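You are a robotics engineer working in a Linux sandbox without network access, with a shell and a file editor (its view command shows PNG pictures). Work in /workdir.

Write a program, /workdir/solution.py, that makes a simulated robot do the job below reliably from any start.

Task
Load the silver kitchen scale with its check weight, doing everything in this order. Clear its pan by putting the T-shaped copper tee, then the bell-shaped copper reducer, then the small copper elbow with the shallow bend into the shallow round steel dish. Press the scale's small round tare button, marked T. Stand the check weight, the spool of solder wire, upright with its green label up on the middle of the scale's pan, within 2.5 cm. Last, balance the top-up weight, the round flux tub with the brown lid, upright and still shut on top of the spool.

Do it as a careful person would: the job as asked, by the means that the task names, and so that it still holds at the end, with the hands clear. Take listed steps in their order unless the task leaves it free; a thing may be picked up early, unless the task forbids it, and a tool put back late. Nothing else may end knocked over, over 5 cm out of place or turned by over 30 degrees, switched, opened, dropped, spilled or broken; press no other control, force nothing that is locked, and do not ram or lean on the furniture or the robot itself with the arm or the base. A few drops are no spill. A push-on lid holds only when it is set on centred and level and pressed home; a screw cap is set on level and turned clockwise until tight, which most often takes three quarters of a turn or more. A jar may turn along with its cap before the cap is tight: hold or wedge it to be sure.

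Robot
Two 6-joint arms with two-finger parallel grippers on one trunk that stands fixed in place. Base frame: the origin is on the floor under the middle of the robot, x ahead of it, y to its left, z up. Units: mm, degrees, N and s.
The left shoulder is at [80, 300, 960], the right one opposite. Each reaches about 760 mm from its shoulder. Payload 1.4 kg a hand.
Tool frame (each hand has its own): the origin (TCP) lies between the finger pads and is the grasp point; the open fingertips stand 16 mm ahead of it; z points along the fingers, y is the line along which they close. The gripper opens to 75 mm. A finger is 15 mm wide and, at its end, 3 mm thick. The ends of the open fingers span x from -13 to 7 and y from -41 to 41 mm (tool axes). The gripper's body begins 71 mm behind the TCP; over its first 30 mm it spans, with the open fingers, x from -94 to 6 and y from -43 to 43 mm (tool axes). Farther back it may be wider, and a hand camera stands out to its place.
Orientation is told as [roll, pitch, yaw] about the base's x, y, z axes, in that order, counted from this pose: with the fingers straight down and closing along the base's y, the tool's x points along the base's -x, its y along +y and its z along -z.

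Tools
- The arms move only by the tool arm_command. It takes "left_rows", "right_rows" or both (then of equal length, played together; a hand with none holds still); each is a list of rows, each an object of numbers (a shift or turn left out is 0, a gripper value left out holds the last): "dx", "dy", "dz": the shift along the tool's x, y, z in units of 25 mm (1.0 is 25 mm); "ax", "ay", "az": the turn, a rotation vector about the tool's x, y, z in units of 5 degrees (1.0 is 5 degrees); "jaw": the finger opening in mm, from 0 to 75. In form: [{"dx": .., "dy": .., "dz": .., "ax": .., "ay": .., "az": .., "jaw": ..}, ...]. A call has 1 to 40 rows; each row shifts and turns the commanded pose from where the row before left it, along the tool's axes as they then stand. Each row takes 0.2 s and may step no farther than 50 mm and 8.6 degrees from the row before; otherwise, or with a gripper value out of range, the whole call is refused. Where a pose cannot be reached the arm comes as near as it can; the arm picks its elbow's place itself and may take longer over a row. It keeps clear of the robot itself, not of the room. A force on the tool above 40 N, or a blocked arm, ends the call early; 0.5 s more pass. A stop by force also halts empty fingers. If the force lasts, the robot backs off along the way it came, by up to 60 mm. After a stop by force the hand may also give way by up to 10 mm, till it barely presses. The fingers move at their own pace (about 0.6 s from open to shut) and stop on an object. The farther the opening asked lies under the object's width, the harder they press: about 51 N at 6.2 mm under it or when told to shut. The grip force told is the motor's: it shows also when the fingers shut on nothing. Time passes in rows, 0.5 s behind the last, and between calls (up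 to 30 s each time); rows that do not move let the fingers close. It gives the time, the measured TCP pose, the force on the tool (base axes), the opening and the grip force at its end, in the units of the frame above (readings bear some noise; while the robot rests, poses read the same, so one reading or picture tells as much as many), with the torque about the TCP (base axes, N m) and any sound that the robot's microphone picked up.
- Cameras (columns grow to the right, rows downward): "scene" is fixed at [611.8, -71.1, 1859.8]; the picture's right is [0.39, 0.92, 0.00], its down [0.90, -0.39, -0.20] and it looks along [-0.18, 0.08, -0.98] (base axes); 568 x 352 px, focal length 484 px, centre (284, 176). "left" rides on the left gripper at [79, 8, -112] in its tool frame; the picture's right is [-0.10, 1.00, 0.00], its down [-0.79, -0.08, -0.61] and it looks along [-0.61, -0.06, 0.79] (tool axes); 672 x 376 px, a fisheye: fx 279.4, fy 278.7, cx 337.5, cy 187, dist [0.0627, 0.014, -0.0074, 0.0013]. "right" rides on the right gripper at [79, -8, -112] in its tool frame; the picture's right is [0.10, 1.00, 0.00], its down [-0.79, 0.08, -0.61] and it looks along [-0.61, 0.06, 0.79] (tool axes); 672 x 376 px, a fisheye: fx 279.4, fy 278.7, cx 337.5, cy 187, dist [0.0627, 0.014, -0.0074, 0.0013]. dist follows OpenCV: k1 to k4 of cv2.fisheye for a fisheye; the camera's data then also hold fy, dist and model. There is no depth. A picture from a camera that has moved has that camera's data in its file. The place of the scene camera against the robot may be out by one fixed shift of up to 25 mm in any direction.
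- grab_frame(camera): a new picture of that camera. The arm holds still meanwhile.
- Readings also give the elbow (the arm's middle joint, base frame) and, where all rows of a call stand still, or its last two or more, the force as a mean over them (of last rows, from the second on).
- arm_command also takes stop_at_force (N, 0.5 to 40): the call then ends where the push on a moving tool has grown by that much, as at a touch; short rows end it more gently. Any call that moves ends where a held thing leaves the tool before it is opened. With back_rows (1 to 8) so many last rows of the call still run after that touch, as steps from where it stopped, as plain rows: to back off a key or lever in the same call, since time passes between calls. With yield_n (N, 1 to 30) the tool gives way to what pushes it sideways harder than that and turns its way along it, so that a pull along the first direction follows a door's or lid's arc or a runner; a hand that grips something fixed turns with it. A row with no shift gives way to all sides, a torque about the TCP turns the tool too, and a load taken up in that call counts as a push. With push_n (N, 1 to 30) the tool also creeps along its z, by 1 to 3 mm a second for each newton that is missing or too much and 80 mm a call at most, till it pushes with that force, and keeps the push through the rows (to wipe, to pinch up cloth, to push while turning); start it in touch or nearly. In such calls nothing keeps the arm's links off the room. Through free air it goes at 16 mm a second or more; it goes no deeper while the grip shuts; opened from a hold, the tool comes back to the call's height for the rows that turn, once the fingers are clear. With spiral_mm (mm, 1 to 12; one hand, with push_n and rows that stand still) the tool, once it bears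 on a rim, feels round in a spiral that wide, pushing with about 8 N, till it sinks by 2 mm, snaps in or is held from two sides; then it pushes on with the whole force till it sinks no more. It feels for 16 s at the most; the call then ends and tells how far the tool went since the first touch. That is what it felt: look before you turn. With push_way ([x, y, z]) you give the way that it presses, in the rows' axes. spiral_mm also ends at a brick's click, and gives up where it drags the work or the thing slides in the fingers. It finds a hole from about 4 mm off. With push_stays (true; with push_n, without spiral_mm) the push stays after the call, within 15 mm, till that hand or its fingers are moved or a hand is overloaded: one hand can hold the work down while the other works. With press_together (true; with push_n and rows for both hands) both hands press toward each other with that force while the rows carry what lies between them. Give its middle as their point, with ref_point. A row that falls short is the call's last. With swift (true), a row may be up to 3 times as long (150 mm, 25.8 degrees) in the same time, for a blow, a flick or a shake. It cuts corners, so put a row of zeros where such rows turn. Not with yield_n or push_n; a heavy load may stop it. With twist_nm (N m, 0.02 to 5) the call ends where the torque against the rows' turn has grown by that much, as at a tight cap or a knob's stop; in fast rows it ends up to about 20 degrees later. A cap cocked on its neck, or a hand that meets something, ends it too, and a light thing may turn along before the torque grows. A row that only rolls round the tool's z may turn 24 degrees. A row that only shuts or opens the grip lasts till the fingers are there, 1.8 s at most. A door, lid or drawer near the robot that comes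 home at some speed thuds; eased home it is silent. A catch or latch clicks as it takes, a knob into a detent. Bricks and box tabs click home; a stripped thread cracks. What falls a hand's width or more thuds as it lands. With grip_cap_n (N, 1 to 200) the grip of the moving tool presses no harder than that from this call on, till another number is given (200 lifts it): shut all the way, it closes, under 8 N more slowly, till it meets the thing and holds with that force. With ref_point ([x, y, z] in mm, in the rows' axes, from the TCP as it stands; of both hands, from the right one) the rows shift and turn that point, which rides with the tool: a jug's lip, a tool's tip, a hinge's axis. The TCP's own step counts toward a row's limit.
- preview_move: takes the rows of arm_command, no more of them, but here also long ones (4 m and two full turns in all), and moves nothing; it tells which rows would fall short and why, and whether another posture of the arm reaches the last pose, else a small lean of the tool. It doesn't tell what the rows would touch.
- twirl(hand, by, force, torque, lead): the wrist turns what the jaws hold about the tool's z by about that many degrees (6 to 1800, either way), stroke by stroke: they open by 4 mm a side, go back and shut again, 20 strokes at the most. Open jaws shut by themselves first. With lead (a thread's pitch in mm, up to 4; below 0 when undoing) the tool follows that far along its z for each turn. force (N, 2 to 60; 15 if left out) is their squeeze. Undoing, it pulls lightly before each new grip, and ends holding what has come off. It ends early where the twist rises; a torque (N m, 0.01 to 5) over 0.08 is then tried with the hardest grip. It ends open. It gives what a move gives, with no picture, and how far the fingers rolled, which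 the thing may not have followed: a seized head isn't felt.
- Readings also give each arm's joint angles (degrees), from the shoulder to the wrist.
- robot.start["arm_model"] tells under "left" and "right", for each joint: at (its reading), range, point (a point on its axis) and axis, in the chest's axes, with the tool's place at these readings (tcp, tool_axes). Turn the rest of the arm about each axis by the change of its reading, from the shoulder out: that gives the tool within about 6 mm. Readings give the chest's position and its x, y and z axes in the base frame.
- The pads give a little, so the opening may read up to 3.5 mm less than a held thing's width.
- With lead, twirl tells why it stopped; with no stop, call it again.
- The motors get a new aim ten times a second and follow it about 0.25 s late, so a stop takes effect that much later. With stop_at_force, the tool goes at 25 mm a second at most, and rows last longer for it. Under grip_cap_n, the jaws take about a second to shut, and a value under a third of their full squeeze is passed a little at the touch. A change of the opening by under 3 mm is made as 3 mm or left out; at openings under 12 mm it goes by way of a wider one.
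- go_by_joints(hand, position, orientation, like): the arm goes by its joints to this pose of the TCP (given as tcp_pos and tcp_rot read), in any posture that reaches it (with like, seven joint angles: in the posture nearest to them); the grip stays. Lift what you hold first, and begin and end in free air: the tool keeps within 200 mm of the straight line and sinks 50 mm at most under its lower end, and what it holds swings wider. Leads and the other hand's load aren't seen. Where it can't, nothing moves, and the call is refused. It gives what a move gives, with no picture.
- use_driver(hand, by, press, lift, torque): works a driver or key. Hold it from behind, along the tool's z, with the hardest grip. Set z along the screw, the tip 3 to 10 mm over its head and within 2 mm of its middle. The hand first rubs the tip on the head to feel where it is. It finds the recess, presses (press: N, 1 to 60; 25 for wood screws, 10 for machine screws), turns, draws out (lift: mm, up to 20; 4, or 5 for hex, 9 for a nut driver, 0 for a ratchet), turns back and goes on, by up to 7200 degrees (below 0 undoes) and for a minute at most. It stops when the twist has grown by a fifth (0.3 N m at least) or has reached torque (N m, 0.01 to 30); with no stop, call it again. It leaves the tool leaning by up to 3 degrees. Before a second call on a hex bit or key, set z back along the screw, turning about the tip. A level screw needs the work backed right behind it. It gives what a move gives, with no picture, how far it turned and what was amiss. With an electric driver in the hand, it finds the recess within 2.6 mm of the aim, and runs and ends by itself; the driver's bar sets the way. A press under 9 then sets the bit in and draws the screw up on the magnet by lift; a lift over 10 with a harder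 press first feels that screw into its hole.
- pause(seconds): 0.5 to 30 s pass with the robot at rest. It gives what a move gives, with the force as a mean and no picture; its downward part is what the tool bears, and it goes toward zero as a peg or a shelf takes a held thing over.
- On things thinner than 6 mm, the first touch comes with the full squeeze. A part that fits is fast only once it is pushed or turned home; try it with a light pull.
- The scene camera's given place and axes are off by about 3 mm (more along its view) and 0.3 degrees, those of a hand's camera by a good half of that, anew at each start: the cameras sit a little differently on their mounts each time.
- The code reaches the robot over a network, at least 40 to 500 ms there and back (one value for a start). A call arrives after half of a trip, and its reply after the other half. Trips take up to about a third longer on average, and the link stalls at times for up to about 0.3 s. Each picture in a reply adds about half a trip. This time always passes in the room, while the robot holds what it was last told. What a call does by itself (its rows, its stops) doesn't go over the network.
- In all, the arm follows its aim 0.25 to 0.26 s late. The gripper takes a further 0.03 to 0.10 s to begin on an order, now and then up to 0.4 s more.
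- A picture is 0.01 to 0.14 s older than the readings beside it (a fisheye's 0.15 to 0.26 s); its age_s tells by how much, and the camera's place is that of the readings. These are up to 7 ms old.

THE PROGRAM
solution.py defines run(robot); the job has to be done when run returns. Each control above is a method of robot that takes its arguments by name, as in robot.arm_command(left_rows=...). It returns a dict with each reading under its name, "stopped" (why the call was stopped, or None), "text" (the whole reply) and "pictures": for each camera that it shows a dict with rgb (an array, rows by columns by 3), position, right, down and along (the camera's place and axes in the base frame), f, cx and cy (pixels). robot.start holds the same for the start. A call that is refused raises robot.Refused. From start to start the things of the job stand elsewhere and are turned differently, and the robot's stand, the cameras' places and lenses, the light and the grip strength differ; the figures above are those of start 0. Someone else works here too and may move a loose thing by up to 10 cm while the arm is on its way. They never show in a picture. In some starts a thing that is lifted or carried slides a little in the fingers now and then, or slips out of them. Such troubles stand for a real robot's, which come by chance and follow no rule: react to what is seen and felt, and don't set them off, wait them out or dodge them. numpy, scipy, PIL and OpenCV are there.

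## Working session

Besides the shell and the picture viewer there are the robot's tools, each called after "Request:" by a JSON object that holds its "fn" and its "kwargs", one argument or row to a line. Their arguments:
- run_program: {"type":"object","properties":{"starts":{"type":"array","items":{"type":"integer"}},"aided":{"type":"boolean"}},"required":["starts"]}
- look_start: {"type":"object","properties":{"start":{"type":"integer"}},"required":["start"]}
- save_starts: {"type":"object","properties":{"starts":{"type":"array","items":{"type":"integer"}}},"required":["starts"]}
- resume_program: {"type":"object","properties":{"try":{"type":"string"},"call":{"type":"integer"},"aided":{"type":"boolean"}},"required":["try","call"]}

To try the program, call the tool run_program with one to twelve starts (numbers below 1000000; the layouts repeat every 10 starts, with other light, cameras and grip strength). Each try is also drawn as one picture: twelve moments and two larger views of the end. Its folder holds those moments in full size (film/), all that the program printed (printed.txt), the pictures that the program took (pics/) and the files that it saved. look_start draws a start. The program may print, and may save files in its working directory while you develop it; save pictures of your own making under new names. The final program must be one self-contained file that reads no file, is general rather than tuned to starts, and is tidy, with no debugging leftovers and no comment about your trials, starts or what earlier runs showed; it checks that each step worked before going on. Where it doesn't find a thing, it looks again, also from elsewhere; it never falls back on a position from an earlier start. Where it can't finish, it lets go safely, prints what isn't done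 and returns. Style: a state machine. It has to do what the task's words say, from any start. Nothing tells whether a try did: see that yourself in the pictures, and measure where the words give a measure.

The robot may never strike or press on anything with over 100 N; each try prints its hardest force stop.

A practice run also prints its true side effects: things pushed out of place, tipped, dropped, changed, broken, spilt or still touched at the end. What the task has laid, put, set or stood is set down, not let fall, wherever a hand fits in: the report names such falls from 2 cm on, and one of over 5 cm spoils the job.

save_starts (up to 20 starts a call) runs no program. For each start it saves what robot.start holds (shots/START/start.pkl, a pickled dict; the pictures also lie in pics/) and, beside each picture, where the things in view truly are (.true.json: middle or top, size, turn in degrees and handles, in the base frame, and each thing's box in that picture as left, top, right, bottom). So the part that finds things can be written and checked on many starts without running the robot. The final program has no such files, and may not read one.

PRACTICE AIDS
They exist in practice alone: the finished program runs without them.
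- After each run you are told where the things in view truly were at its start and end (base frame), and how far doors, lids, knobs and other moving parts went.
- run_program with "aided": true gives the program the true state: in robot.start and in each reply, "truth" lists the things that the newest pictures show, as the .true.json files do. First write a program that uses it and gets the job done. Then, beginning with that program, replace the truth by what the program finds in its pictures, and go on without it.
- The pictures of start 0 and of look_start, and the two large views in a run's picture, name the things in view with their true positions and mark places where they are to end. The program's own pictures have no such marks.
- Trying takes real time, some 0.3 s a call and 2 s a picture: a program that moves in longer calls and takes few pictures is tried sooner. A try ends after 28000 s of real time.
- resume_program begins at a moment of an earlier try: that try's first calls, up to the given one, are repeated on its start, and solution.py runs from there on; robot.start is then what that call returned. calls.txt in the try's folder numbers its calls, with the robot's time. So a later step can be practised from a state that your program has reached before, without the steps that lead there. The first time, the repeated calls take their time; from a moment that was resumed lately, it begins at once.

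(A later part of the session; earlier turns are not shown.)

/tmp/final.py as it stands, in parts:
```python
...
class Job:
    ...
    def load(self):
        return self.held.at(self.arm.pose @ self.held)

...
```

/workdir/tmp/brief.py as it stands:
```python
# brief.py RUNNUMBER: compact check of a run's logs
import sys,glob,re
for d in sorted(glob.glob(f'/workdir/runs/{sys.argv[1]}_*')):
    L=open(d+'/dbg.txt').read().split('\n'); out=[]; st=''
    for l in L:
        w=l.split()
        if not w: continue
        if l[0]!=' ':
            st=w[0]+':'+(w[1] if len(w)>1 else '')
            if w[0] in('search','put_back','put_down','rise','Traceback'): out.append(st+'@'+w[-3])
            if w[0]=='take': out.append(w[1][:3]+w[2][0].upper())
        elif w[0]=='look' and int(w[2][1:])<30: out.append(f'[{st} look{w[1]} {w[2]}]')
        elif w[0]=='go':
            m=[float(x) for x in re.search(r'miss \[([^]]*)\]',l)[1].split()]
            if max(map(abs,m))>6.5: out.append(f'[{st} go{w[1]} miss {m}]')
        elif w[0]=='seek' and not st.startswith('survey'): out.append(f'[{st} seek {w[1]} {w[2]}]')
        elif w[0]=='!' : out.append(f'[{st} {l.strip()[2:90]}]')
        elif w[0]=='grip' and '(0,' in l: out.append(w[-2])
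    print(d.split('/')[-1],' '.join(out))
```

Request:
{"fn": "run_program", "kwargs": {
  "starts": [450,451,452,453,454,455,456,457,458,459]
}}

```text
start 450: the program ran to its end; ended at 260 s after 116 calls; force stops 0; side effects: none; picture: runs/040_start450/film.png
truly, at the start (base frame, mm): copper tee middle [608.0, 67.0, 919.0], turned 90.0 degrees; steel parts dish middle [646.0, 214.0, 911.0], turned 170.0 degrees; copper reducer coupling middle [619.0, -33.0, 942.0], turned -18.0 degrees; shallow copper elbow middle [545.0, 75.0, 917.0], turned 90.0 degrees; kitchen scale tare button middle [474.0, -35.0, 909.0], slid to -0.0 (shut 0.0, open 2.0); solder wire spool middle [556.0, -214.0, 911.0], turned 90.0 degrees; kitchen scale pan top [578.0, 20.0, 908.0], turned -90.0 degrees; flux tub middle [460.0, 210.0, 908.0], turned 90.0 degrees; flux tub lid middle [460.0, 210.0, 924.0], turned 90.0 degrees; eighth bend of the thin copper strip middle [420.0, 541.0, 890.0], turned to -0.0 degrees (shut 0.0, open 70.0); seventh bend of the thin copper strip middle [457.0, 542.0, 890.0], turned to -0.0 degrees (shut 0.0, open 70.0); sixth bend of the thin copper strip middle [493.0, 542.0, 890.0], turned to -0.0 degrees (shut 0.0, open 70.0); fifth bend of the thin copper strip middle [529.0, 543.0, 890.0], turned to -0.0 degrees (shut 0.0, open 70.0); thin copper strip middle [565.0, 543.0, 890.0], turned 90.0 degrees; kitchen scale middle [560.0, 20.0, 899.0], turned -90.0 degrees; fourth bend of the thin copper strip middle [601.0, 544.0, 890.0], turned to -0.0 degrees (shut 0.0, open 70.0)
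truly, at the end (base frame, mm): copper tee middle [670.0, 238.0, 915.0], turned 92.0 degrees; steel parts dish middle [646.0, 214.0, 911.0], turned 170.0 degrees; copper reducer coupling middle [648.0, 184.0, 938.0], turned -5.0 degrees; shallow copper elbow middle [620.0, 223.0, 913.0], turned 52.0 degrees; kitchen scale tare button middle [474.0, -35.0, 909.0], slid to -0.0 (shut 0.0, open 2.0); solder wire spool middle [562.0, 15.0, 929.0], turned 115.0 degrees; kitchen scale pan top [578.0, 20.0, 908.0], turned -90.0 degrees; flux tub middle [592.0, 28.0, 968.0], turned 72.0 degrees; eighth bend of the thin copper strip middle [420.0, 541.0, 890.0], turned to -0.0 degrees (shut 0.0, open 70.0); seventh bend of the thin copper strip middle [457.0, 542.0, 890.0], turned to -0.0 degrees (shut 0.0, open 70.0); sixth bend of the thin copper strip middle [493.0, 542.0, 890.0], turned to -0.0 degrees (shut 0.0, open 70.0); fifth bend of the thin copper strip middle [529.0, 543.0, 890.0], turned to -0.0 degrees (shut 0.0, open 70.0); thin copper strip middle [565.0, 543.0, 890.0], turned 90.0 degrees; fourth bend of the thin copper strip middle [601.0, 544.0, 890.0], turned to -0.0 degrees (shut 0.0, open 70.0); third bend of the thin copper strip middle [637.0, 544.0, 890.0], turned to -0.0 degrees (shut 0.0, open 70.0); first bend of the large copper sheet middle [628.0, 600.0, 890.0], turned to -0.0 degrees (shut 0.0, open 45.0)
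truly, parts that move: kitchen scale tare button slides from 0 (shut) to 2 (open) mm: -0 at the start, -0 to 2 on the way, -0 at the end; eighth bend of the thin copper strip turns from 0 (shut) to 70 (open) degrees: -0 at the start, -0 to -0 on the way, -0 at the end; seventh bend of the thin copper strip turns from 0 (shut) to 70 (open) degrees: -0 at the start, -0 to -0 on the way, -0 at the end; sixth bend of the thin copper strip turns from 0 (shut) to 70 (open) degrees: -0 at the start, -0 to -0 on the way, -0 at the end; fifth bend of the thin copper strip turns from 0 (shut) to 70 (open) degrees: -0 at the start, -0 to -0 on the way, -0 at the end; fourth bend of the thin copper strip turns from 0 (shut) to 70 (open) degrees: -0 at the start, -0 to -0 on the way, -0 at the end; third bend of the thin copper strip turns from 0 (shut) to 70 (open) degrees: -0 at the start, -0 to -0 on the way, -0 at the end; second bend of the thin copper strip turns from 0 (shut) to 70 (open) degrees: -0 at the start, -0 to -0 on the way, -0 at the end
The job is done.

start 451: the program ran to its end; ended at 334 s after 132 calls; force stops 0; side effects: none; picture: runs/040_start451/film.png
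truly, at the start (base frame, mm): copper tee middle [558.0, 117.0, 919.0], turned 90.0 degrees; steel parts dish middle [589.0, 258.0, 911.0], turned 81.0 degrees; copper reducer coupling middle [472.0, 39.0, 942.0], turned 70.0 degrees; shallow copper elbow middle [495.0, 125.0, 917.0], turned 90.0 degrees; kitchen scale tare button middle [424.0, 15.0, 909.0], slid to -0.0 (shut 0.0, open 2.0); solder wire spool middle [490.0, -142.0, 911.0], turned 90.0 degrees; kitchen scale pan top [528.0, 70.0, 908.0], turned -90.0 degrees; flux tub middle [410.0, 260.0, 908.0], turned 90.0 degrees; flux tub lid middle [410.0, 260.0, 924.0], turned 90.0 degrees; kitchen scale middle [510.0, 70.0, 899.0], turned -90.0 degrees; tape measure middle [660.0, -130.0, 923.0], turned 120.0 degrees; eighth bend of the thin copper strip middle [370.0, 591.0, 890.0], turned to -0.0 degrees (shut 0.0, open 70.0); seventh bend of the thin copper strip middle [407.0, 592.0, 890.0], turned to -0.0 degrees (shut 0.0, open 70.0); sixth bend of the thin copper strip middle [443.0, 592.0, 890.0], turned to -0.0 degrees (shut 0.0, open 70.0); fifth bend of the thin copper strip middle [479.0, 593.0, 890.0], turned to -0.0 degrees (shut 0.0, open 70.0); thin copper strip middle [515.0, 593.0, 890.0], turned 90.0 degrees
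truly, at the end (base frame, mm): copper tee middle [602.0, 285.0, 915.0], turned 88.0 degrees; steel parts dish middle [589.0, 258.0, 911.0], turned 81.0 degrees; copper reducer coupling middle [603.0, 234.0, 938.0], turned 63.0 degrees; shallow copper elbow middle [557.0, 254.0, 913.0], turned 61.0 degrees; kitchen scale tare button middle [424.0, 15.0, 909.0], slid to -0.0 (shut 0.0, open 2.0); solder wire spool middle [510.0, 62.0, 929.0], turned 126.0 degrees; kitchen scale pan top [528.0, 70.0, 908.0], turned -90.0 degrees; flux tub middle [535.0, 81.0, 968.0], turned 74.0 degrees; flux tub lid middle [535.0, 81.0, 984.0], turned 74.0 degrees
truly, parts that move: kitchen scale tare button slides from 0 (shut) to 2 (open) mm: -0 at the start, -0 to 2 on the way, -0 at the end; eighth bend of the thin copper strip turns from 0 (shut) to 70 (open) degrees: -0 at the start, -0 to -0 on the way, -0 at the end; seventh bend of the thin copper strip turns from 0 (shut) to 70 (open) degrees: -0 at the start, -0 to -0 on the way, -0 at the end; sixth bend of the thin copper strip turns from 0 (shut) to 70 (open) degrees: -0 at the start, -0 to -0 on the way, -0 at the end; fifth bend of the thin copper strip turns from 0 (shut) to 70 (open) degrees: -0 at the start, -0 to -0 on the way, -0 at the end; fourth bend of the thin copper strip turns from 0 (shut) to 70 (open) degrees: -0 at the start, -0 to -0 on the way, -0 at the end; third bend of the thin copper strip turns from 0 (shut) to 70 (open) degrees: -0 at the start, -0 to -0 on the way, -0 at the end; first bend of the thin copper strip turns from 0 (shut) to 70 (open) degrees: -0 at the start, -0 to -0 on the way, -0 at the end
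The job is done.

start 452: the program ran to its end; ended at 273 s after 116 calls; force stops 0; side effects: none; picture: runs/040_start452/film.png
truly, at the start (base frame, mm): copper tee middle [558.0, 67.0, 919.0], turned 90.0 degrees; steel parts dish middle [544.0, 206.0, 911.0], turned 174.0 degrees; copper reducer coupling middle [467.0, -2.0, 942.0], turned 96.0 degrees; shallow copper elbow middle [495.0, 75.0, 917.0], turned 90.0 degrees; kitchen scale tare button middle [424.0, -35.0, 909.0], slid to -0.0 (shut 0.0, open 2.0); solder wire spool middle [520.0, -207.0, 911.0], turned 90.0 degrees; kitchen scale pan top [528.0, 20.0, 908.0], turned -90.0 degrees; flux tub middle [410.0, 210.0, 908.0], turned 90.0 degrees; flux tub lid middle [410.0, 210.0, 924.0], turned 90.0 degrees; eighth bend of the thin copper strip middle [370.0, 541.0, 890.0], turned to -0.0 degrees (shut 0.0, open 70.0); seventh bend of the thin copper strip middle [407.0, 542.0, 890.0], turned to -0.0 degrees (shut 0.0, open 70.0); sixth bend of the thin copper strip middle [443.0, 542.0, 890.0], turned to -0.0 degrees (shut 0.0, open 70.0); fifth bend of the thin copper strip middle [479.0, 543.0, 890.0], turned to -0.0 degrees (shut 0.0, open 70.0); thin copper strip middle [515.0, 543.0, 890.0], turned 90.0 degrees; fourth bend of the thin copper strip middle [551.0, 544.0, 890.0], turned to -0.0 degrees (shut 0.0, open 70.0); kitchen scale middle [510.0, 20.0, 899.0], turned -90.0 degrees
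truly, at the end (base frame, mm): copper tee middle [561.0, 235.0, 915.0], turned 82.0 degrees; steel parts dish middle [544.0, 206.0, 911.0], turned 174.0 degrees; copper reducer coupling middle [553.0, 181.0, 938.0], turned 128.0 degrees; shallow copper elbow middle [510.0, 206.0, 913.0], turned 54.0 degrees; kitchen scale tare button middle [424.0, -35.0, 909.0], slid to -0.0 (shut 0.0, open 2.0); solder wire spool middle [513.0, 12.0, 929.0], turned 122.0 degrees; kitchen scale pan top [528.0, 20.0, 908.0], turned -90.0 degrees; flux tub middle [539.0, 26.0, 968.0], turned 81.0 degrees; seventh bend of the thin copper strip middle [407.0, 542.0, 890.0], turned to -0.0 degrees (shut 0.0, open 70.0); sixth bend of the thin copper strip middle [443.0, 542.0, 890.0], turned to -0.0 degrees (shut 0.0, open 70.0); fifth bend of the thin copper strip middle [479.0, 543.0, 890.0], turned to -0.0 degrees (shut 0.0, open 70.0); thin copper strip middle [515.0, 543.0, 890.0], turned 90.0 degrees; fourth bend of the thin copper strip middle [551.0, 544.0, 890.0], turned to -0.0 degrees (shut 0.0, open 70.0); third bend of the thin copper strip middle [587.0, 544.0, 890.0], turned to -0.0 degrees (shut 0.0, open 70.0); first bend of the large copper sheet middle [578.0, 600.0, 890.0], turned to -0.0 degrees (shut 0.0, open 45.0); second bend of the thin copper strip middle [623.0, 545.0, 890.0], turned to -0.0 degrees (shut 0.0, open 70.0)
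truly, parts that move: kitchen scale tare button slides from 0 (shut) to 2 (open) mm: -0 at the start, -0 to 2 on the way, -0 at the end; eighth bend of the thin copper strip turns from 0 (shut) to 70 (open) degrees: -0 at the start, -0 to -0 on the way, -0 at the end; seventh bend of the thin copper strip turns from 0 (shut) to 70 (open) degrees: -0 at the start, -0 to -0 on the way, -0 at the end; sixth bend of the thin copper strip turns from 0 (shut) to 70 (open) degrees: -0 at the start, -0 to -0 on the way, -0 at the end; fifth bend of the thin copper strip turns from 0 (shut) to 70 (open) degrees: -0 at the start, -0 to -0 on the way, -0 at the end; fourth bend of the thin copper strip turns from 0 (shut) to 70 (open) degrees: -0 at the start, -0 to -0 on the way, -0 at the end; third bend of the thin copper strip turns from 0 (shut) to 70 (open) degrees: -0 at the start, -0 to -0 on the way, -0 at the end; second bend of the thin copper strip turns from 0 (shut) to 70 (open) degrees: -0 at the start, -0 to -0 on the way, -0 at the end
The job is done.

start 453: the program ran to its end; ended at 265 s after 114 calls; force stops 0; side effects: none; picture: runs/040_start453/film.png
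truly, at the start (base frame, mm): copper tee middle [558.0, 117.0, 919.0], turned 90.0 degrees; steel parts dish middle [654.0, 261.0, 911.0], turned -108.0 degrees; copper reducer coupling middle [493.0, 49.0, 942.0], turned 173.0 degrees; shallow copper elbow middle [495.0, 125.0, 917.0], turned 90.0 degrees; kitchen scale tare button middle [424.0, 15.0, 909.0], slid to -0.0 (shut 0.0, open 2.0); solder wire spool middle [447.0, -133.0, 911.0], turned 90.0 degrees; kitchen scale pan top [528.0, 70.0, 908.0], turned -90.0 degrees; flux tub middle [410.0, 260.0, 908.0], turned 90.0 degrees; flux tub lid middle [410.0, 260.0, 924.0], turned 90.0 degrees; kitchen scale middle [510.0, 70.0, 899.0], turned -90.0 degrees; tape measure middle [660.0, -130.0, 923.0], turned 120.0 degrees; eighth bend of the thin copper strip middle [370.0, 591.0, 890.0], turned to -0.0 degrees (shut 0.0, open 70.0); seventh bend of the thin copper strip middle [407.0, 592.0, 890.0], turned to -0.0 degrees (shut 0.0, open 70.0); sixth bend of the thin copper strip middle [443.0, 592.0, 890.0], turned to -0.0 degrees (shut 0.0, open 70.0); fifth bend of the thin copper strip middle [479.0, 593.0, 890.0], turned to -0.0 degrees (shut 0.0, open 70.0); thin copper strip middle [515.0, 593.0, 890.0], turned 90.0 degrees
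truly, at the end (base frame, mm): copper tee middle [667.0, 291.0, 915.0], turned 106.0 degrees; steel parts dish middle [654.0, 261.0, 911.0], turned -108.0 degrees; copper reducer coupling middle [665.0, 236.0, 938.0], turned -163.0 degrees; shallow copper elbow middle [622.0, 259.0, 913.0], turned 60.0 degrees; kitchen scale tare button middle [424.0, 15.0, 909.0], slid to -0.0 (shut 0.0, open 2.0); solder wire spool middle [508.0, 65.0, 929.0], turned 111.0 degrees; kitchen scale pan top [528.0, 70.0, 908.0], turned -90.0 degrees; flux tub middle [537.0, 74.0, 968.0], turned 72.0 degrees; flux tub lid middle [537.0, 74.0, 984.0], turned 72.0 degrees; kitchen scale middle [510.0, 70.0, 899.0], turned -90.0 degrees
truly, parts that move: kitchen scale tare button slides from 0 (shut) to 2 (open) mm: -0 at the start, -0 to 2 on the way, -0 at the end; eighth bend of the thin copper strip turns from 0 (shut) to 70 (open) degrees: -0 at the start, -0 to -0 on the way, -0 at the end; seventh bend of the thin copper strip turns from 0 (shut) to 70 (open) degrees: -0 at the start, -0 to -0 on the way, -0 at the end; sixth bend of the thin copper strip turns from 0 (shut) to 70 (open) degrees: -0 at the start, -0 to -0 on the way, -0 at the end; fifth bend of the thin copper strip turns from 0 (shut) to 70 (open) degrees: -0 at the start, -0 to -0 on the way, -0 at the end; fourth bend of the thin copper strip turns from 0 (shut) to 70 (open) degrees: -0 at the start, -0 to -0 on the way, -0 at the end; third bend of the thin copper strip turns from 0 (shut) to 70 (open) degrees: -0 at the start, -0 to -0 on the way, -0 at the end; first bend of the thin copper strip turns from 0 (shut) to 70 (open) degrees: -0 at the start, -0 to -0 on the way, -0 at the end
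The job is done.

start 454: the program ran to its end; ended at 282 s after 125 calls; force stops 0; side effects: none; picture: runs/040_start454/film.png
truly, at the start (base frame, mm): copper tee middle [558.0, 67.0, 919.0], turned 90.0 degrees; steel parts dish middle [562.0, 217.0, 911.0], turned -113.0 degrees; copper reducer coupling middle [500.0, -4.0, 942.0], turned 32.0 degrees; shallow copper elbow middle [495.0, 75.0, 917.0], turned 90.0 degrees; kitchen scale tare button middle [424.0, -35.0, 909.0], slid to -0.0 (shut 0.0, open 2.0); solder wire spool middle [467.0, -161.0, 911.0], turned 90.0 degrees; kitchen scale pan top [528.0, 20.0, 908.0], turned -90.0 degrees; flux tub middle [410.0, 210.0, 908.0], turned 90.0 degrees; flux tub lid middle [410.0, 210.0, 924.0], turned 90.0 degrees; eighth bend of the thin copper strip middle [370.0, 541.0, 890.0], turned to -0.0 degrees (shut 0.0, open 70.0); seventh bend of the thin copper strip middle [407.0, 542.0, 890.0], turned to -0.0 degrees (shut 0.0, open 70.0); sixth bend of the thin copper strip middle [443.0, 542.0, 890.0], turned to -0.0 degrees (shut 0.0, open 70.0); fifth bend of the thin copper strip middle [479.0, 543.0, 890.0], turned to -0.0 degrees (shut 0.0, open 70.0); thin copper strip middle [515.0, 543.0, 890.0], turned 90.0 degrees; kitchen scale middle [510.0, 20.0, 899.0], turned -90.0 degrees; fourth bend of the thin copper strip middle [551.0, 544.0, 890.0], turned to -0.0 degrees (shut 0.0, open 70.0)
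truly, at the end (base frame, mm): copper tee middle [577.0, 243.0, 915.0], turned 84.0 degrees; steel parts dish middle [562.0, 217.0, 911.0], turned -113.0 degrees; copper reducer coupling middle [574.0, 188.0, 938.0], turned 23.0 degrees; shallow copper elbow middle [531.0, 214.0, 913.0], turned 42.0 degrees; kitchen scale tare button middle [424.0, -35.0, 909.0], slid to -0.0 (shut 0.0, open 2.0); solder wire spool middle [512.0, 11.0, 929.0], turned 123.0 degrees; kitchen scale pan top [528.0, 20.0, 908.0], turned -90.0 degrees; flux tub middle [539.0, 27.0, 968.0], turned 79.0 degrees
truly, parts that move: kitchen scale tare button slides from 0 (shut) to 2 (open) mm: -0 at the start, -0 to 2 on the way, -0 at the end; eighth bend of the thin copper strip turns from 0 (shut) to 70 (open) degrees: -0 at the start, -0 to -0 on the way, -0 at the end; seventh bend of the thin copper strip turns from 0 (shut) to 70 (open) degrees: -0 at the start, -0 to -0 on the way, -0 at the end; sixth bend of the thin copper strip turns from 0 (shut) to 70 (open) degrees: -0 at the start, -0 to -0 on the way, -0 at the end; fifth bend of the thin copper strip turns from 0 (shut) to 70 (open) degrees: -0 at the start, -0 to -0 on the way, -0 at the end; fourth bend of the thin copper strip turns from 0 (shut) to 70 (open) degrees: -0 at the start, -0 to -0 on the way, -0 at the end; third bend of the thin copper strip turns from 0 (shut) to 70 (open) degrees: -0 at the start, -0 to -0 on the way, -0 at the end; second bend of the thin copper strip turns from 0 (shut) to 70 (open) degrees: -0 at the start, -0 to -0 on the way, -0 at the end
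The job is done.

start 455: the program ran to its end; ended at 262 s after 119 calls; force stops 0; side effects: none; picture: runs/040_start455/film.png
truly, at the start (base frame, mm): copper tee middle [558.0, 67.0, 919.0], turned 90.0 degrees; steel parts dish middle [634.0, 220.0, 911.0], turned -103.0 degrees; copper reducer coupling middle [545.0, -4.0, 942.0], turned -142.0 degrees; shallow copper elbow middle [495.0, 75.0, 917.0], turned 90.0 degrees; kitchen scale tare button middle [424.0, -35.0, 909.0], slid to -0.0 (shut 0.0, open 2.0); solder wire spool middle [445.0, -201.0, 911.0], turned 90.0 degrees; kitchen scale pan top [528.0, 20.0, 908.0], turned -90.0 degrees; flux tub middle [410.0, 210.0, 908.0], turned 90.0 degrees; flux tub lid middle [410.0, 210.0, 924.0], turned 90.0 degrees; eighth bend of the thin copper strip middle [370.0, 541.0, 890.0], turned to -0.0 degrees (shut 0.0, open 70.0); seventh bend of the thin copper strip middle [407.0, 542.0, 890.0], turned to -0.0 degrees (shut 0.0, open 70.0); sixth bend of the thin copper strip middle [443.0, 542.0, 890.0], turned to -0.0 degrees (shut 0.0, open 70.0); fifth bend of the thin copper strip middle [479.0, 543.0, 890.0], turned to -0.0 degrees (shut 0.0, open 70.0); thin copper strip middle [515.0, 543.0, 890.0], turned 90.0 degrees; fourth bend of the thin copper strip middle [551.0, 544.0, 890.0], turned to -0.0 degrees (shut 0.0, open 70.0); kitchen scale middle [510.0, 20.0, 899.0], turned -90.0 degrees
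truly, at the end (base frame, mm): copper tee middle [651.0, 243.0, 915.0], turned 87.0 degrees; steel parts dish middle [634.0, 220.0, 911.0], turned -103.0 degrees; copper reducer coupling middle [633.0, 189.0, 938.0], turned -122.0 degrees; shallow copper elbow middle [607.0, 225.0, 913.0], turned 59.0 degrees; kitchen scale tare button middle [424.0, -35.0, 909.0], slid to -0.0 (shut 0.0, open 2.0); solder wire spool middle [514.0, 14.0, 929.0], turned 119.0 degrees; kitchen scale pan top [528.0, 20.0, 908.0], turned -90.0 degrees; flux tub middle [543.0, 27.0, 968.0], turned 77.0 degrees; third bend of the thin copper strip middle [587.0, 544.0, 890.0], turned to -0.0 degrees (shut 0.0, open 70.0); first bend of the large copper sheet middle [578.0, 600.0, 890.0], turned to -0.0 degrees (shut 0.0, open 45.0); second bend of the thin copper strip middle [623.0, 545.0, 890.0], turned to -0.0 degrees (shut 0.0, open 70.0); first bend of the thin copper strip middle [659.0, 546.0, 890.0], turned to -0.0 degrees (shut 0.0, open 70.0)
truly, parts that move: kitchen scale tare button slides from 0 (shut) to 2 (open) mm: -0 at the start, -0 to 2 on the way, -0 at the end; eighth bend of the thin copper strip turns from 0 (shut) to 70 (open) degrees: -0 at the start, -0 to -0 on the way, -0 at the end; seventh bend of the thin copper strip turns from 0 (shut) to 70 (open) degrees: -0 at the start, -0 to -0 on the way, -0 at the end; sixth bend of the thin copper strip turns from 0 (shut) to 70 (open) degrees: -0 at the start, -0 to -0 on the way, -0 at the end; fifth bend of the thin copper strip turns from 0 (shut) to 70 (open) degrees: -0 at the start, -0 to -0 on the way, -0 at the end; fourth bend of the thin copper strip turns from 0 (shut) to 70 (open) degrees: -0 at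 the start, -0 to -0 on the way, -0 at the end; third bend of the thin copper strip turns from 0 (shut) to 70 (open) degrees: -0 at the start, -0 to -0 on the way, -0 at the end; second bend of the thin copper strip turns from 0 (shut) to 70 (open) degrees: -0 at the start, -0 to -0 on the way, -0 at the end
The job is done.

start 456: the program ran to its end; ended at 351 s after 135 calls; force stops 0; side effects: none; picture: runs/040_start456/film.png
truly, at the start (base frame, mm): copper tee middle [608.0, 17.0, 919.0], turned 90.0 degrees; steel parts dish middle [664.0, 170.0, 911.0], turned -123.0 degrees; copper reducer coupling middle [509.0, -55.0, 942.0], turned 103.0 degrees; shallow copper elbow middle [545.0, 25.0, 917.0], turned 90.0 degrees; kitchen scale tare button middle [474.0, -85.0, 909.0], slid to -0.0 (shut 0.0, open 2.0); solder wire spool middle [461.0, -267.0, 911.0], turned 90.0 degrees; kitchen scale pan top [578.0, -30.0, 908.0], turned -90.0 degrees; flux tub middle [460.0, 160.0, 908.0], turned 90.0 degrees; flux tub lid middle [460.0, 160.0, 924.0], turned 90.0 degrees; eighth bend of the thin copper strip middle [420.0, 491.0, 890.0], turned to -0.0 degrees (shut 0.0, open 70.0); seventh bend of the thin copper strip middle [457.0, 492.0, 890.0], turned to -0.0 degrees (shut 0.0, open 70.0); sixth bend of the thin copper strip middle [493.0, 492.0, 890.0], turned to -0.0 degrees (shut 0.0, open 70.0); fifth bend of the thin copper strip middle [529.0, 493.0, 890.0], turned to -0.0 degrees (shut 0.0, open 70.0); thin copper strip middle [565.0, 493.0, 890.0], turned 90.0 degrees; fourth bend of the thin copper strip middle [601.0, 494.0, 890.0], turned to -0.0 degrees (shut 0.0, open 70.0); kitchen scale middle [560.0, -30.0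, 899.0], turned -90.0 degrees
truly, at the end (base frame, mm): copper tee middle [677.0, 202.0, 915.0], turned 102.0 degrees; steel parts dish middle [664.0, 170.0, 911.0], turned -123.0 degrees; copper reducer coupling middle [684.0, 146.0, 938.0], turned 166.0 degrees; shallow copper elbow middle [645.0, 164.0, 913.0], turned 44.0 degrees; kitchen scale tare button middle [474.0, -85.0, 909.0], slid to -0.0 (shut 0.0, open 2.0); solder wire spool middle [564.0, -32.0, 929.0], turned 114.0 degrees; kitchen scale pan top [578.0, -30.0, 908.0], turned -90.0 degrees; flux tub middle [598.0, -11.0, 968.0], turned 74.0 degrees; sixth bend of the thin copper strip middle [493.0, 492.0, 890.0], turned to -0.0 degrees (shut 0.0, open 70.0); fifth bend of the thin copper strip middle [529.0, 493.0, 890.0], turned to -0.0 degrees (shut 0.0, open 70.0); thin copper strip middle [565.0, 493.0, 890.0], turned 90.0 degrees; fourth bend of the thin copper strip middle [601.0, 494.0, 890.0], turned to -0.0 degrees (shut 0.0, open 70.0); third bend of the thin copper strip middle [637.0, 494.0, 890.0], turned to -0.0 degrees (shut 0.0, open 70.0); first bend of the large copper sheet middle [628.0, 550.0, 890.0], turned to -0.0 degrees (shut 0.0, open 45.0); second bend of the large copper sheet middle [628.0, 607.0, 890.0], turned to -0.0 degrees (shut 0.0, open 45.0); second bend of the thin copper strip middle [673.0, 495.0, 890.0], turned to -0.0 degrees (shut 0.0, open 70.0)
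truly, parts that move: kitchen scale tare button slides from 0 (shut) to 2 (open) mm: -0 at the start, -0 to 2 on the way, -0 at the end; eighth bend of the thin copper strip turns from 0 (shut) to 70 (open) degrees: -0 at the start, -0 to -0 on the way, -0 at the end; seventh bend of the thin copper strip turns from 0 (shut) to 70 (open) degrees: -0 at the start, -0 to -0 on the way, -0 at the end; sixth bend of the thin copper strip turns from 0 (shut) to 70 (open) degrees: -0 at the start, -0 to -0 on the way, -0 at the end; fifth bend of the thin copper strip turns from 0 (shut) to 70 (open) degrees: -0 at the start, -0 to -0 on the way, -0 at the end; fourth bend of the thin copper strip turns from 0 (shut) to 70 (open) degrees: -0 at the start, -0 to -0 on the way, -0 at the end; third bend of the thin copper strip turns from 0 (shut) to 70 (open) degrees: -0 at the start, -0 to -0 on the way, -0 at the end; second bend of the thin copper strip turns from 0 (shut) to 70 (open) degrees: -0 at the start, -0 to -0 on the way, -0 at the end
Trouble in carry (reducer): stopped in row 9 (left hand): the held thing left the tool
The job is done.

start 457: the program ran to its end; ended at 299 s after 115 calls; force stops 0; side effects: none; picture: runs/040_start457/film.png
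truly, at the start (base frame, mm): copper tee middle [508.0, 17.0, 919.0], turned 90.0 degrees; steel parts dish middle [588.0, 169.0, 911.0], turned -18.0 degrees; copper reducer coupling middle [441.0, -59.0, 942.0], turned 24.0 degrees; shallow copper elbow middle [445.0, 25.0, 917.0], turned 90.0 degrees; kitchen scale tare button middle [374.0, -85.0, 909.0], slid to -0.0 (shut 0.0, open 2.0); solder wire spool middle [461.0, -259.0, 911.0], turned 90.0 degrees; kitchen scale pan top [478.0, -30.0, 908.0], turned -90.0 degrees; flux tub middle [360.0, 160.0, 908.0], turned 90.0 degrees; eighth bend of the thin copper strip middle [320.0, 491.0, 890.0], turned to -0.0 degrees (shut 0.0, open 70.0); seventh bend of the thin copper strip middle [357.0, 492.0, 890.0], turned to -0.0 degrees (shut 0.0, open 70.0); sixth bend of the thin copper strip middle [393.0, 492.0, 890.0], turned to -0.0 degrees (shut 0.0, open 70.0); fifth bend of the thin copper strip middle [429.0, 493.0, 890.0], turned to -0.0 degrees (shut 0.0, open 70.0); thin copper strip middle [465.0, 493.0, 890.0], turned 90.0 degrees; tape measure middle [610.0, -230.0, 923.0], turned 120.0 degrees; fourth bend of the thin copper strip middle [501.0, 494.0, 890.0], turned to -0.0 degrees (shut 0.0, open 70.0); third bend of the thin copper strip middle [537.0, 494.0, 890.0], turned to -0.0 degrees (shut 0.0, open 70.0)
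truly, at the end (base frame, mm): copper tee middle [608.0, 190.0, 915.0], turned 80.0 degrees; steel parts dish middle [588.0, 169.0, 911.0], turned -18.0 degrees; copper reducer coupling middle [586.0, 139.0, 938.0], turned 50.0 degrees; shallow copper elbow middle [557.0, 173.0, 913.0], turned 53.0 degrees; kitchen scale tare button middle [374.0, -85.0, 909.0], slid to -0.0 (shut 0.0, open 2.0); solder wire spool middle [465.0, -34.0, 929.0], turned 117.0 degrees; kitchen scale pan top [478.0, -30.0, 908.0], turned -90.0 degrees; flux tub middle [499.0, -25.0, 968.0], turned 74.0 degrees; fifth bend of the thin copper strip middle [429.0, 493.0, 890.0], turned to -0.0 degrees (shut 0.0, open 70.0); thin copper strip middle [465.0, 493.0, 890.0], turned 90.0 degrees; fourth bend of the thin copper strip middle [501.0, 494.0, 890.0], turned to -0.0 degrees (shut 0.0, open 70.0); third bend of the thin copper strip middle [537.0, 494.0, 890.0], turned to -0.0 degrees (shut 0.0, open 70.0); first bend of the large copper sheet middle [528.0, 550.0, 890.0], turned to -0.0 degrees (shut 0.0, open 45.0); second bend of the thin copper strip middle [573.0, 495.0, 890.0], turned to -0.0 degrees (shut 0.0, open 70.0); first bend of the thin copper strip middle [609.0, 496.0, 890.0], turned to -0.0 degrees (shut 0.0, open 70.0); tape measure middle [610.0, -230.0, 923.0], turned 120.0 degrees
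truly, parts that move: kitchen scale tare button slides from 0 (shut) to 2 (open) mm: -0 at the start, -0 to 2 on the way, -0 at the end; eighth bend of the thin copper strip turns from 0 (shut) to 70 (open) degrees: -0 at the start, -0 to -0 on the way, -0 at the end; seventh bend of the thin copper strip turns from 0 (shut) to 70 (open) degrees: -0 at the start, -0 to -0 on the way, -0 at the end; sixth bend of the thin copper strip turns from 0 (shut) to 70 (open) degrees: -0 at the start, -0 to -0 on the way, -0 at the end; fifth bend of the thin copper strip turns from 0 (shut) to 70 (open) degrees: -0 at the start, -0 to -0 on the way, -0 at the end; fourth bend of the thin copper strip turns from 0 (shut) to 70 (open) degrees: -0 at the start, -0 to -0 on the way, -0 at the end; third bend of the thin copper strip turns from 0 (shut) to 70 (open) degrees: -0 at the start, -0 to -0 on the way, -0 at the end; second bend of the thin copper strip turns from 0 (shut) to 70 (open) degrees: -0 at the start, -0 to -0 on the way, -0 at the end
The job is done.

start 458: the program ran to its end; ended at 283 s after 115 calls; force stops 0; side effects: none; picture: runs/040_start458/film.png
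truly, at the start (base frame, mm): copper tee middle [558.0, 17.0, 919.0], turned 90.0 degrees; steel parts dish middle [655.0, 181.0, 911.0], turned 10.0 degrees; copper reducer coupling middle [477.0, -60.0, 942.0], turned 177.0 degrees; shallow copper elbow middle [495.0, 25.0, 917.0], turned 90.0 degrees; kitchen scale tare button middle [424.0, -85.0, 909.0], slid to -0.0 (shut 0.0, open 2.0); solder wire spool middle [506.0, -228.0, 911.0], turned 90.0 degrees; kitchen scale pan top [528.0, -30.0, 908.0], turned -90.0 degrees; flux tub middle [410.0, 160.0, 908.0], turned 90.0 degrees; flux tub lid middle [410.0, 160.0, 924.0], turned 90.0 degrees; eighth bend of the thin copper strip middle [370.0, 491.0, 890.0], turned to -0.0 degrees (shut 0.0, open 70.0); seventh bend of the thin copper strip middle [407.0, 492.0, 890.0], turned to -0.0 degrees (shut 0.0, open 70.0); sixth bend of the thin copper strip middle [443.0, 492.0, 890.0], turned to -0.0 degrees (shut 0.0, open 70.0); fifth bend of the thin copper strip middle [479.0, 493.0, 890.0], turned to -0.0 degrees (shut 0.0, open 70.0); thin copper strip middle [515.0, 493.0, 890.0], turned 90.0 degrees; fourth bend of the thin copper strip middle [551.0, 494.0, 890.0], turned to -0.0 degrees (shut 0.0, open 70.0); kitchen scale middle [510.0, -30.0, 899.0], turned -90.0 degrees
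truly, at the end (base frame, mm): copper tee middle [677.0, 204.0, 915.0], turned 88.0 degrees; steel parts dish middle [655.0, 181.0, 911.0], turned 10.0 degrees; copper reducer coupling middle [668.0, 153.0, 938.0], turned -179.0 degrees; shallow copper elbow middle [628.0, 180.0, 913.0], turned 53.0 degrees; kitchen scale tare button middle [424.0, -85.0, 909.0], slid to -0.0 (shut 0.0, open 2.0); solder wire spool middle [510.0, -35.0, 929.0], turned 113.0 degrees; kitchen scale pan top [528.0, -30.0, 908.0], turned -90.0 degrees; flux tub middle [541.0, -23.0, 968.0], turned 76.0 degrees; eighth bend of the thin copper strip middle [370.0, 491.0, 890.0], turned to -0.0 degrees (shut 0.0, open 70.0); seventh bend of the thin copper strip middle [407.0, 492.0, 890.0], turned to -0.0 degrees (shut 0.0, open 70.0); sixth bend of the thin copper strip middle [443.0, 492.0, 890.0], turned to -0.0 degrees (shut 0.0, open 70.0); fifth bend of the thin copper strip middle [479.0, 493.0, 890.0], turned to -0.0 degrees (shut 0.0, open 70.0); first bend of the large copper sheet middle [578.0, 550.0, 890.0], turned to -0.0 degrees (shut 0.0, open 45.0); tape measure middle [660.0, -230.0, 923.0], turned 120.0 degrees
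truly, parts that move: kitchen scale tare button slides from 0 (shut) to 2 (open) mm: -0 at the start, -0 to 2 on the way, -0 at the end; eighth bend of the thin copper strip turns from 0 (shut) to 70 (open) degrees: -0 at the start, -0 to -0 on the way, -0 at the end; seventh bend of the thin copper strip turns from 0 (shut) to 70 (open) degrees: -0 at the start, -0 to -0 on the way, -0 at the end; sixth bend of the thin copper strip turns from 0 (shut) to 70 (open) degrees: -0 at the start, -0 to -0 on the way, -0 at the end; fifth bend of the thin copper strip turns from 0 (shut) to 70 (open) degrees: -0 at the start, -0 to -0 on the way, -0 at the end; fourth bend of the thin copper strip turns from 0 (shut) to 70 (open) degrees: -0 at the start, -0 to -0 on the way, -0 at the end; third bend of the thin copper strip turns from 0 (shut) to 70 (open) degrees: -0 at the start, -0 to -0 on the way, -0 at the end; first bend of the thin copper strip turns from 0 (shut) to 70 (open) degrees: -0 at the start, -0 to -0 on the way, -0 at the end
The job is done.

start 459: the program ran to its end; ended at 291 s after 118 calls; force stops 0; side effects: none; picture: runs/040_start459/film.png
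truly, at the start (base frame, mm): copper tee middle [558.0, 67.0, 919.0], turned 90.0 degrees; steel parts dish middle [563.0, 235.0, 911.0], turned 67.0 degrees; copper reducer coupling middle [460.0, -34.0, 942.0], turned 44.0 degrees; shallow copper elbow middle [495.0, 75.0, 917.0], turned 90.0 degrees; kitchen scale tare button middle [424.0, -35.0, 909.0], slid to -0.0 (shut 0.0, open 2.0); solder wire spool middle [434.0, -247.0, 911.0], turned 90.0 degrees; kitchen scale pan top [528.0, 20.0, 908.0], turned -90.0 degrees; flux tub middle [410.0, 210.0, 908.0], turned 90.0 degrees; flux tub lid middle [410.0, 210.0, 924.0], turned 90.0 degrees; eighth bend of the thin copper strip middle [370.0, 541.0, 890.0], turned to -0.0 degrees (shut 0.0, open 70.0); seventh bend of the thin copper strip middle [407.0, 542.0, 890.0], turned to -0.0 degrees (shut 0.0, open 70.0); sixth bend of the thin copper strip middle [443.0, 542.0, 890.0], turned to -0.0 degrees (shut 0.0, open 70.0); fifth bend of the thin copper strip middle [479.0, 543.0, 890.0], turned to -0.0 degrees (shut 0.0, open 70.0); thin copper strip middle [515.0, 543.0, 890.0], turned 90.0 degrees; kitchen scale middle [510.0, 20.0, 899.0], turned -90.0 degrees; fourth bend of the thin copper strip middle [551.0, 544.0, 890.0], turned to -0.0 degrees (shut 0.0, open 70.0)
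truly, at the end (base frame, mm): copper tee middle [580.0, 260.0, 915.0], turned 86.0 degrees; steel parts dish middle [563.0, 235.0, 911.0], turned 67.0 degrees; copper reducer coupling middle [573.0, 205.0, 938.0], turned 41.0 degrees; shallow copper elbow middle [530.0, 230.0, 913.0], turned 53.0 degrees; kitchen scale tare button middle [424.0, -35.0, 909.0], slid to -0.0 (shut 0.0, open 2.0); solder wire spool middle [517.0, 12.0, 929.0], turned 125.0 degrees; kitchen scale pan top [528.0, 20.0, 908.0], turned -90.0 degrees; flux tub middle [542.0, 32.0, 968.0], turned 73.0 degrees; eighth bend of the thin copper strip middle [370.0, 541.0, 890.0], turned to -0.0 degrees (shut 0.0, open 70.0); seventh bend of the thin copper strip middle [407.0, 542.0, 890.0], turned to -0.0 degrees (shut 0.0, open 70.0); sixth bend of the thin copper strip middle [443.0, 542.0, 890.0], turned to -0.0 degrees (shut 0.0, open 70.0); fifth bend of the thin copper strip middle [479.0, 543.0, 890.0], turned to -0.0 degrees (shut 0.0, open 70.0); first bend of the large copper sheet middle [578.0, 600.0, 890.0], turned to -0.0 degrees (shut 0.0, open 45.0)
truly, parts that move: kitchen scale tare button slides from 0 (shut) to 2 (open) mm: -0 at the start, -0 to 2 on the way, -0 at the end; eighth bend of the thin copper strip turns from 0 (shut) to 70 (open) degrees: -0 at the start, -0 to -0 on the way, -0 at the end; seventh bend of the thin copper strip turns from 0 (shut) to 70 (open) degrees: -0 at the start, -0 to -0 on the way, -0 at the end; sixth bend of the thin copper strip turns from 0 (shut) to 70 (open) degrees: -0 at the start, -0 to -0 on the way, -0 at the end; fifth bend of the thin copper strip turns from 0 (shut) to 70 (open) degrees: -0 at the start, -0 to -0 on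 the way, -0 at the end; fourth bend of the thin copper strip turns from 0 (shut) to 70 (open) degrees: -0 at the start, -0 to -0 on the way, -0 at the end; third bend of the thin copper strip turns from 0 (shut) to 70 (open) degrees: -0 at the start, -0 to -0 on the way, -0 at the end; first bend of the thin copper strip turns from 0 (shut) to 70 (open) degrees: -0 at the start, -0 to -0 on the way, -0 at the end
The job is done.
```

```bash
cd /workdir; python3 tmp/brief.py 040; for s in 451 454; do grep -E "^[a-z]" runs/040_start$s/dbg.txt | awk '{printf "%s:%s@%s ", $1, substr($2,1,3), $5}'; echo; done
```

```text
040_start450 teeL 38.8 redL 44.7 elbL 16.5 [press:tare 71 ['heard: click']] spoR 55.9 tubL 73.9
040_start451 teeL 39.0 redL 45.2 [set_down:reducer go36 miss [3.0, -0.5, 8.3]] elbL 18.1 [press:tare 69 ['heard: click']] spoR 56.2 tubL 74.1 [let_go:tub go111 miss [6.7, -2.8, 12.2]] [let_go:tub go113 miss [10.9, -5.2, 17.8]] [let_go:tub go115 miss [12.5, -5.8, 23.4]] [let_go:tub go117 miss [4.8, -3.1, 9.1]]
040_start452 teeL 38.9 redL 44.8 elbL 17.2 [press:tare 70 ['heard: click']] spoR 56.2 tubL 73.7
040_start453 teeL 38.8 redL 44.5 elbL 17.9 [set_down:elbow look56 s26] [press:tare 71 ['heard: click']] spoL 55.9 [lift:spool look83 s26] tubL 73.3
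040_start454 teeL 39.4 redL 44.5 elbL 18.7 [press:tare 80 ['heard: click']] spoR 55.8 tubL 73.7
040_start455 teeL 38.6 redL 44.4 elbL 18.6 [press:tare 72 ['heard: click']] spoR 55.7 tubL 73.1
040_start456 teeL 38.9 [lift:tee go13 miss [1.0, 0.3, 6.9]] [set_down:tee look18 s26] redL 44.2 [carry:reducer 34 ['stopped in row 9 (left hand): the held thing left the tool; the commanded pose is n] put_back:reducer@35 [put_back:reducer go36 miss [14.2, -2.1, 25.1]] [put_back:reducer go37 miss [15.1, -6.4, 37.8]] put_down:reducer@37 [approach:reducer seek reducer 0.79] [approach:reducer seek reducer 0.59] [approach:reducer seek reducer 0.53] [approach:reducer seek reducer 0.53] redL 44.0 elbL 18.5 [press:tare 88 ['heard: click']] spoR 55.2 tubR 73.4 [carry:tub go124 miss [0.7, 2.0, 7.2]]
040_start457 teeL 39.1 redL 44.4 elbL 17.9 [press:tare 69 ['heard: click']] spoR 55.4 tubL 73.6
040_start458 teeL 38.7 redL 44.6 elbL 18.3 [press:tare 71 ['heard: click']] spoR 56.0 tubL 73.6
040_start459 teeL 39.2 redL 44.8 elbL 17.2 [press:tare 73 ['heard: click']] spoR 56.4 tubL 73.6
clear_view:Non@0 survey:Non@2 approach:tee@3 take:tee@9 lift:tee@12 carry:tee@14 set_down:tee@16 let_go:tee@19 clear_view:tee@22 survey:tee@23 approach:red@24 take:red@28 lift:red@31 carry:red@33 set_down:red@35 let_go:red@38 clear_view:red@41 survey:red@42 approach:elb@43 take:elb@47 lift:elb@50 carry:elb@52 set_down:elb@54 let_go:elb@57 clear_view:elb@60 survey:elb@61 press:tar@62 clear_view:tar@70 survey:tar@71 approach:spo@72 take:spo@78 lift:spo@81 carry:spo@83 set_down:spo@86 let_go:spo@90 clear_view:spo@93 survey:spo@94 approach:tub@95 take:tub@99 lift:tub@102 carry:tub@104 set_down:tub@106 let_go:tub@109 clear_view:tub@120 survey:tub@121 centre_tub:Non@122 clear_view:Non@130 survey:Non@131 report:Non@132 
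clear_view:Non@0 survey:Non@2 approach:tee@3 take:tee@9 lift:tee@15 carry:tee@17 set_down:tee@19 let_go:tee@22 clear_view:tee@25 survey:tee@26 approach:red@27 take:red@31 lift:red@34 carry:red@36 set_down:red@38 let_go:red@41 clear_view:red@44 survey:red@45 approach:elb@46 take:elb@50 lift:elb@53 carry:elb@55 set_down:elb@63 let_go:elb@66 clear_view:elb@69 survey:elb@70 press:tar@71 clear_view:tar@81 survey:tar@82 approach:spo@83 take:spo@87 lift:spo@90 carry:spo@92 set_down:spo@95 let_go:spo@99 clear_view:spo@102 survey:spo@103 approach:tub@104 take:tub@108 lift:tub@111 carry:tub@113 set_down:tub@115 let_go:tub@118 clear_view:tub@123 survey:tub@124 report:Non@125 
```

```bash
cd /workdir && awk '/^carry reducer/{f=1} /^approach reducer/&&f{exit} f' runs/040_start456/dbg.txt | cut -c1-190; sed -n 33,40p runs/040_start456/calls.txt | cut -c1-200; awk '/^set_down tub/{f=1} /^centre_tub/&&f{exit} f' runs/040_start451/dbg.txt | cut -c1-190; python3 - <<'EOF'
import pickle
L=pickle.load(open('/workdir/runs/040_start456/log.pkl','rb'))
for k in (33,34,35,36,37,38):
    n,a,r=L[k]; print(k,n,r.get('left_width'),r.get('left_grip_force'),r.get('left_tcp_pos'),r.get('left_ft_force'),r.get('stopped'),[l for l in r['text'].split('\n') if l.startswith('heard')])
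EOF
```

```text
carry reducer left call 33 t 96.7
    ! 34 ['stopped in row 9 (left hand): the held thing left the tool; the commanded pose is now the measured one']
put_back reducer left call 35 t 101.8
    go 36 to [499.  -65.7 952.6] miss [14.2 -2.1 25.1] 5.1 ln52 w17.1 F [ 2.4 -0.2  4.3]
    go 37 to [499.  -65.7 938.6] miss [15.1 -6.4 37.8] 6.8 ln54 w16.8 F [ 3.7 -0.2  7.4]
put_down reducer left call 37 t 108.1
open_hand reducer left call 37 t 108.1
    grip 38 (63,) 62.7 0.0
    go 39 to [475.4 -49.  986.7] miss [ 0.8 -0.9  2.5] 0.9 ln49 w62.7 F [ 4.3 -1.9  0.4]
clear_view reducer left call 39 t 112.9
    go 40 to [ 276.6  425.  1050.1] miss [-1.9 -1.2 -0.8] 0.3 ln15 w37.5 F [-1.7 -3.2 -2.2]
survey reducer None call 40 t 120.1
    seek scale 0.55 [553.7 -40.8 896.2] 0 1
    seek dish 0.83 [658.3 158.5 896.2] 0 1
    seek tub 0.84 [453.  147.9 896.2] 0 1
    seek tee 0.61 [671.6 184.3 921.2] 13 1
    seek elbow 0.67 [533.6  32.  923. ] 12 1
    seek reducer 0.65 [513.2 -66.8 914.2] 0 1
    seek spool 0.74 [ 487.5 -278.5  896.2] 2 1
33 97.0 s grab_frame
34 100.8 s arm_command
35 101.8 s go_by_joints
36 104.8 s arm_command
37 108.1 s arm_command
38 110.1 s arm_command
39 112.9 s arm_command
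40 120.1 s arm_command
set_down tub left call 106 t 274.3
    go 107 to [519.8  80.7 989.4] miss [ 1.  -0.8  1.8] 0.2 ln43 w74.1 F [ 0.  -0.1  0.8]
    look 108 s152 err [ -2.7 -10.4  15.5] [-1.4 -0.6  0.6] sca44/45 dis79/21 tee7/13 red65/51 elb44/24 spo56/33 tub68/62
    held [ 0.5  0.2 -1. ] tilt 1
    go 109 to [520.5  78.9 989.5] miss [ 0.5 -0.5  1. ] 0.2 ln43 w74.1 F [ 2.9 -2.3  4.1]
let_go tub left call 109 t 280.2
    grip 110 (75.0,) 75.0 0.1
    go 111 to [505.6  85.6 977.7] miss [ 6.7 -2.8 12.2] 2.9 ln46 w75.0 F [ 4.  -2.2  1.5]
    look 112 s151 err [ -2.9 -10.3  16.7] [-1.4 -0.6  0.6] sca45/48 dis66/20 tee33/16 red63/47 elb37/26 spo62/32 tub60/66d6
    go 113 to [500.8  88.5 970.7] miss [10.9 -5.2 17.8] 3.9 ln50 w75.0 F [ 4.6 -1.7  3.1]
    look 114 s164 err [ -2.9 -10.4  16.9] [-1.4 -0.4  0.6] sca44/46 dis72/19 tee47/13 red64/43 elb36/24 spo63/32 tub76/68d3
    go 115 to [497.7  90.1 962.2] miss [12.5 -5.8 23.4] 4.8 ln54 w75.0 F [ 3.8 -2.5  2.5]
    look 116 s161 err [ -2.9 -10.5  16.8] [-1.3 -0.3  0.6] sca48/46 dis85/16 tee56/13 red69/44 elb26/18 spo62/33 tub63/74d3
    go 117 to [494.3  92.  953. ] miss [ 4.8 -3.1  9.1] 1.8 ln56 w75.0 F [ 4.2 -2.9  0.6]
    look 118 s156 err [ -3.4 -10.1  17.1] [-1.4 -0.5  0.6] sca40/78 dis50/16 tee56/16 red75/30 spo63/49 tub47/82d3
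    go 119 to [468.9 104.1 994.8] miss [0.2 0.5 1.5] 0.5 ln56 w75.0 F [ 2.8 -0.9  0.6]
    look 120 s193 err [ -3.8 -10.1  17.2] [-1.6 -0.5  0.7] sca42/74 dis81/24 tee34/25 red74/42 elb18/15 spo64/34 tub77/77
clear_view tub left call 120 t 300.0
    go 121 to [ 276.4  425.1 1050. ] miss [ 1.6 -0.3  1.1] 0.2 ln15 w38.0 F [-2.6 -2.2 -3.3]
survey tub None call 121 t 306.7
    seek scale 0.67 [509.3  62.8 903.9] 0 1
    seek dish 0.72 [587.7 249.2 903.9] 0 1
    seek tub 0.59 [522.7  79.5 963.9] 0 1
    seek reducer 0.82 [600.  225.8 916.9] 0 1
    seek tee 0.69 [601.2 270.1 928.9] -3 1
    seek elbow 0.65 [553.7 241.5 925.7] -29 1
33 grab_frame None None None None None []
34 arm_command 32.5 0.0 [575.3, 20.9, 980.4] [6.0, -2.7, 0.8] stopped in row 9 (left hand): the held thing left the tool; the commanded pose is now the measured one []
35 go_by_joints 17.1 25.3 [574.9, 21.2, 979.5] [-8.5, 5.1, -0.2] None []
36 arm_command 17.1 31.3 [522.0, -62.9, 981.6] [2.4, -0.2, 4.3] None []
37 arm_command 16.8 31.1 [522.7, -67.3, 980.5] [3.7, -0.2, 7.4] None []
38 arm_command 62.7 0.0 [507.4, -64.0, 953.4] [0.3, -0.2, 2.8] None []
```

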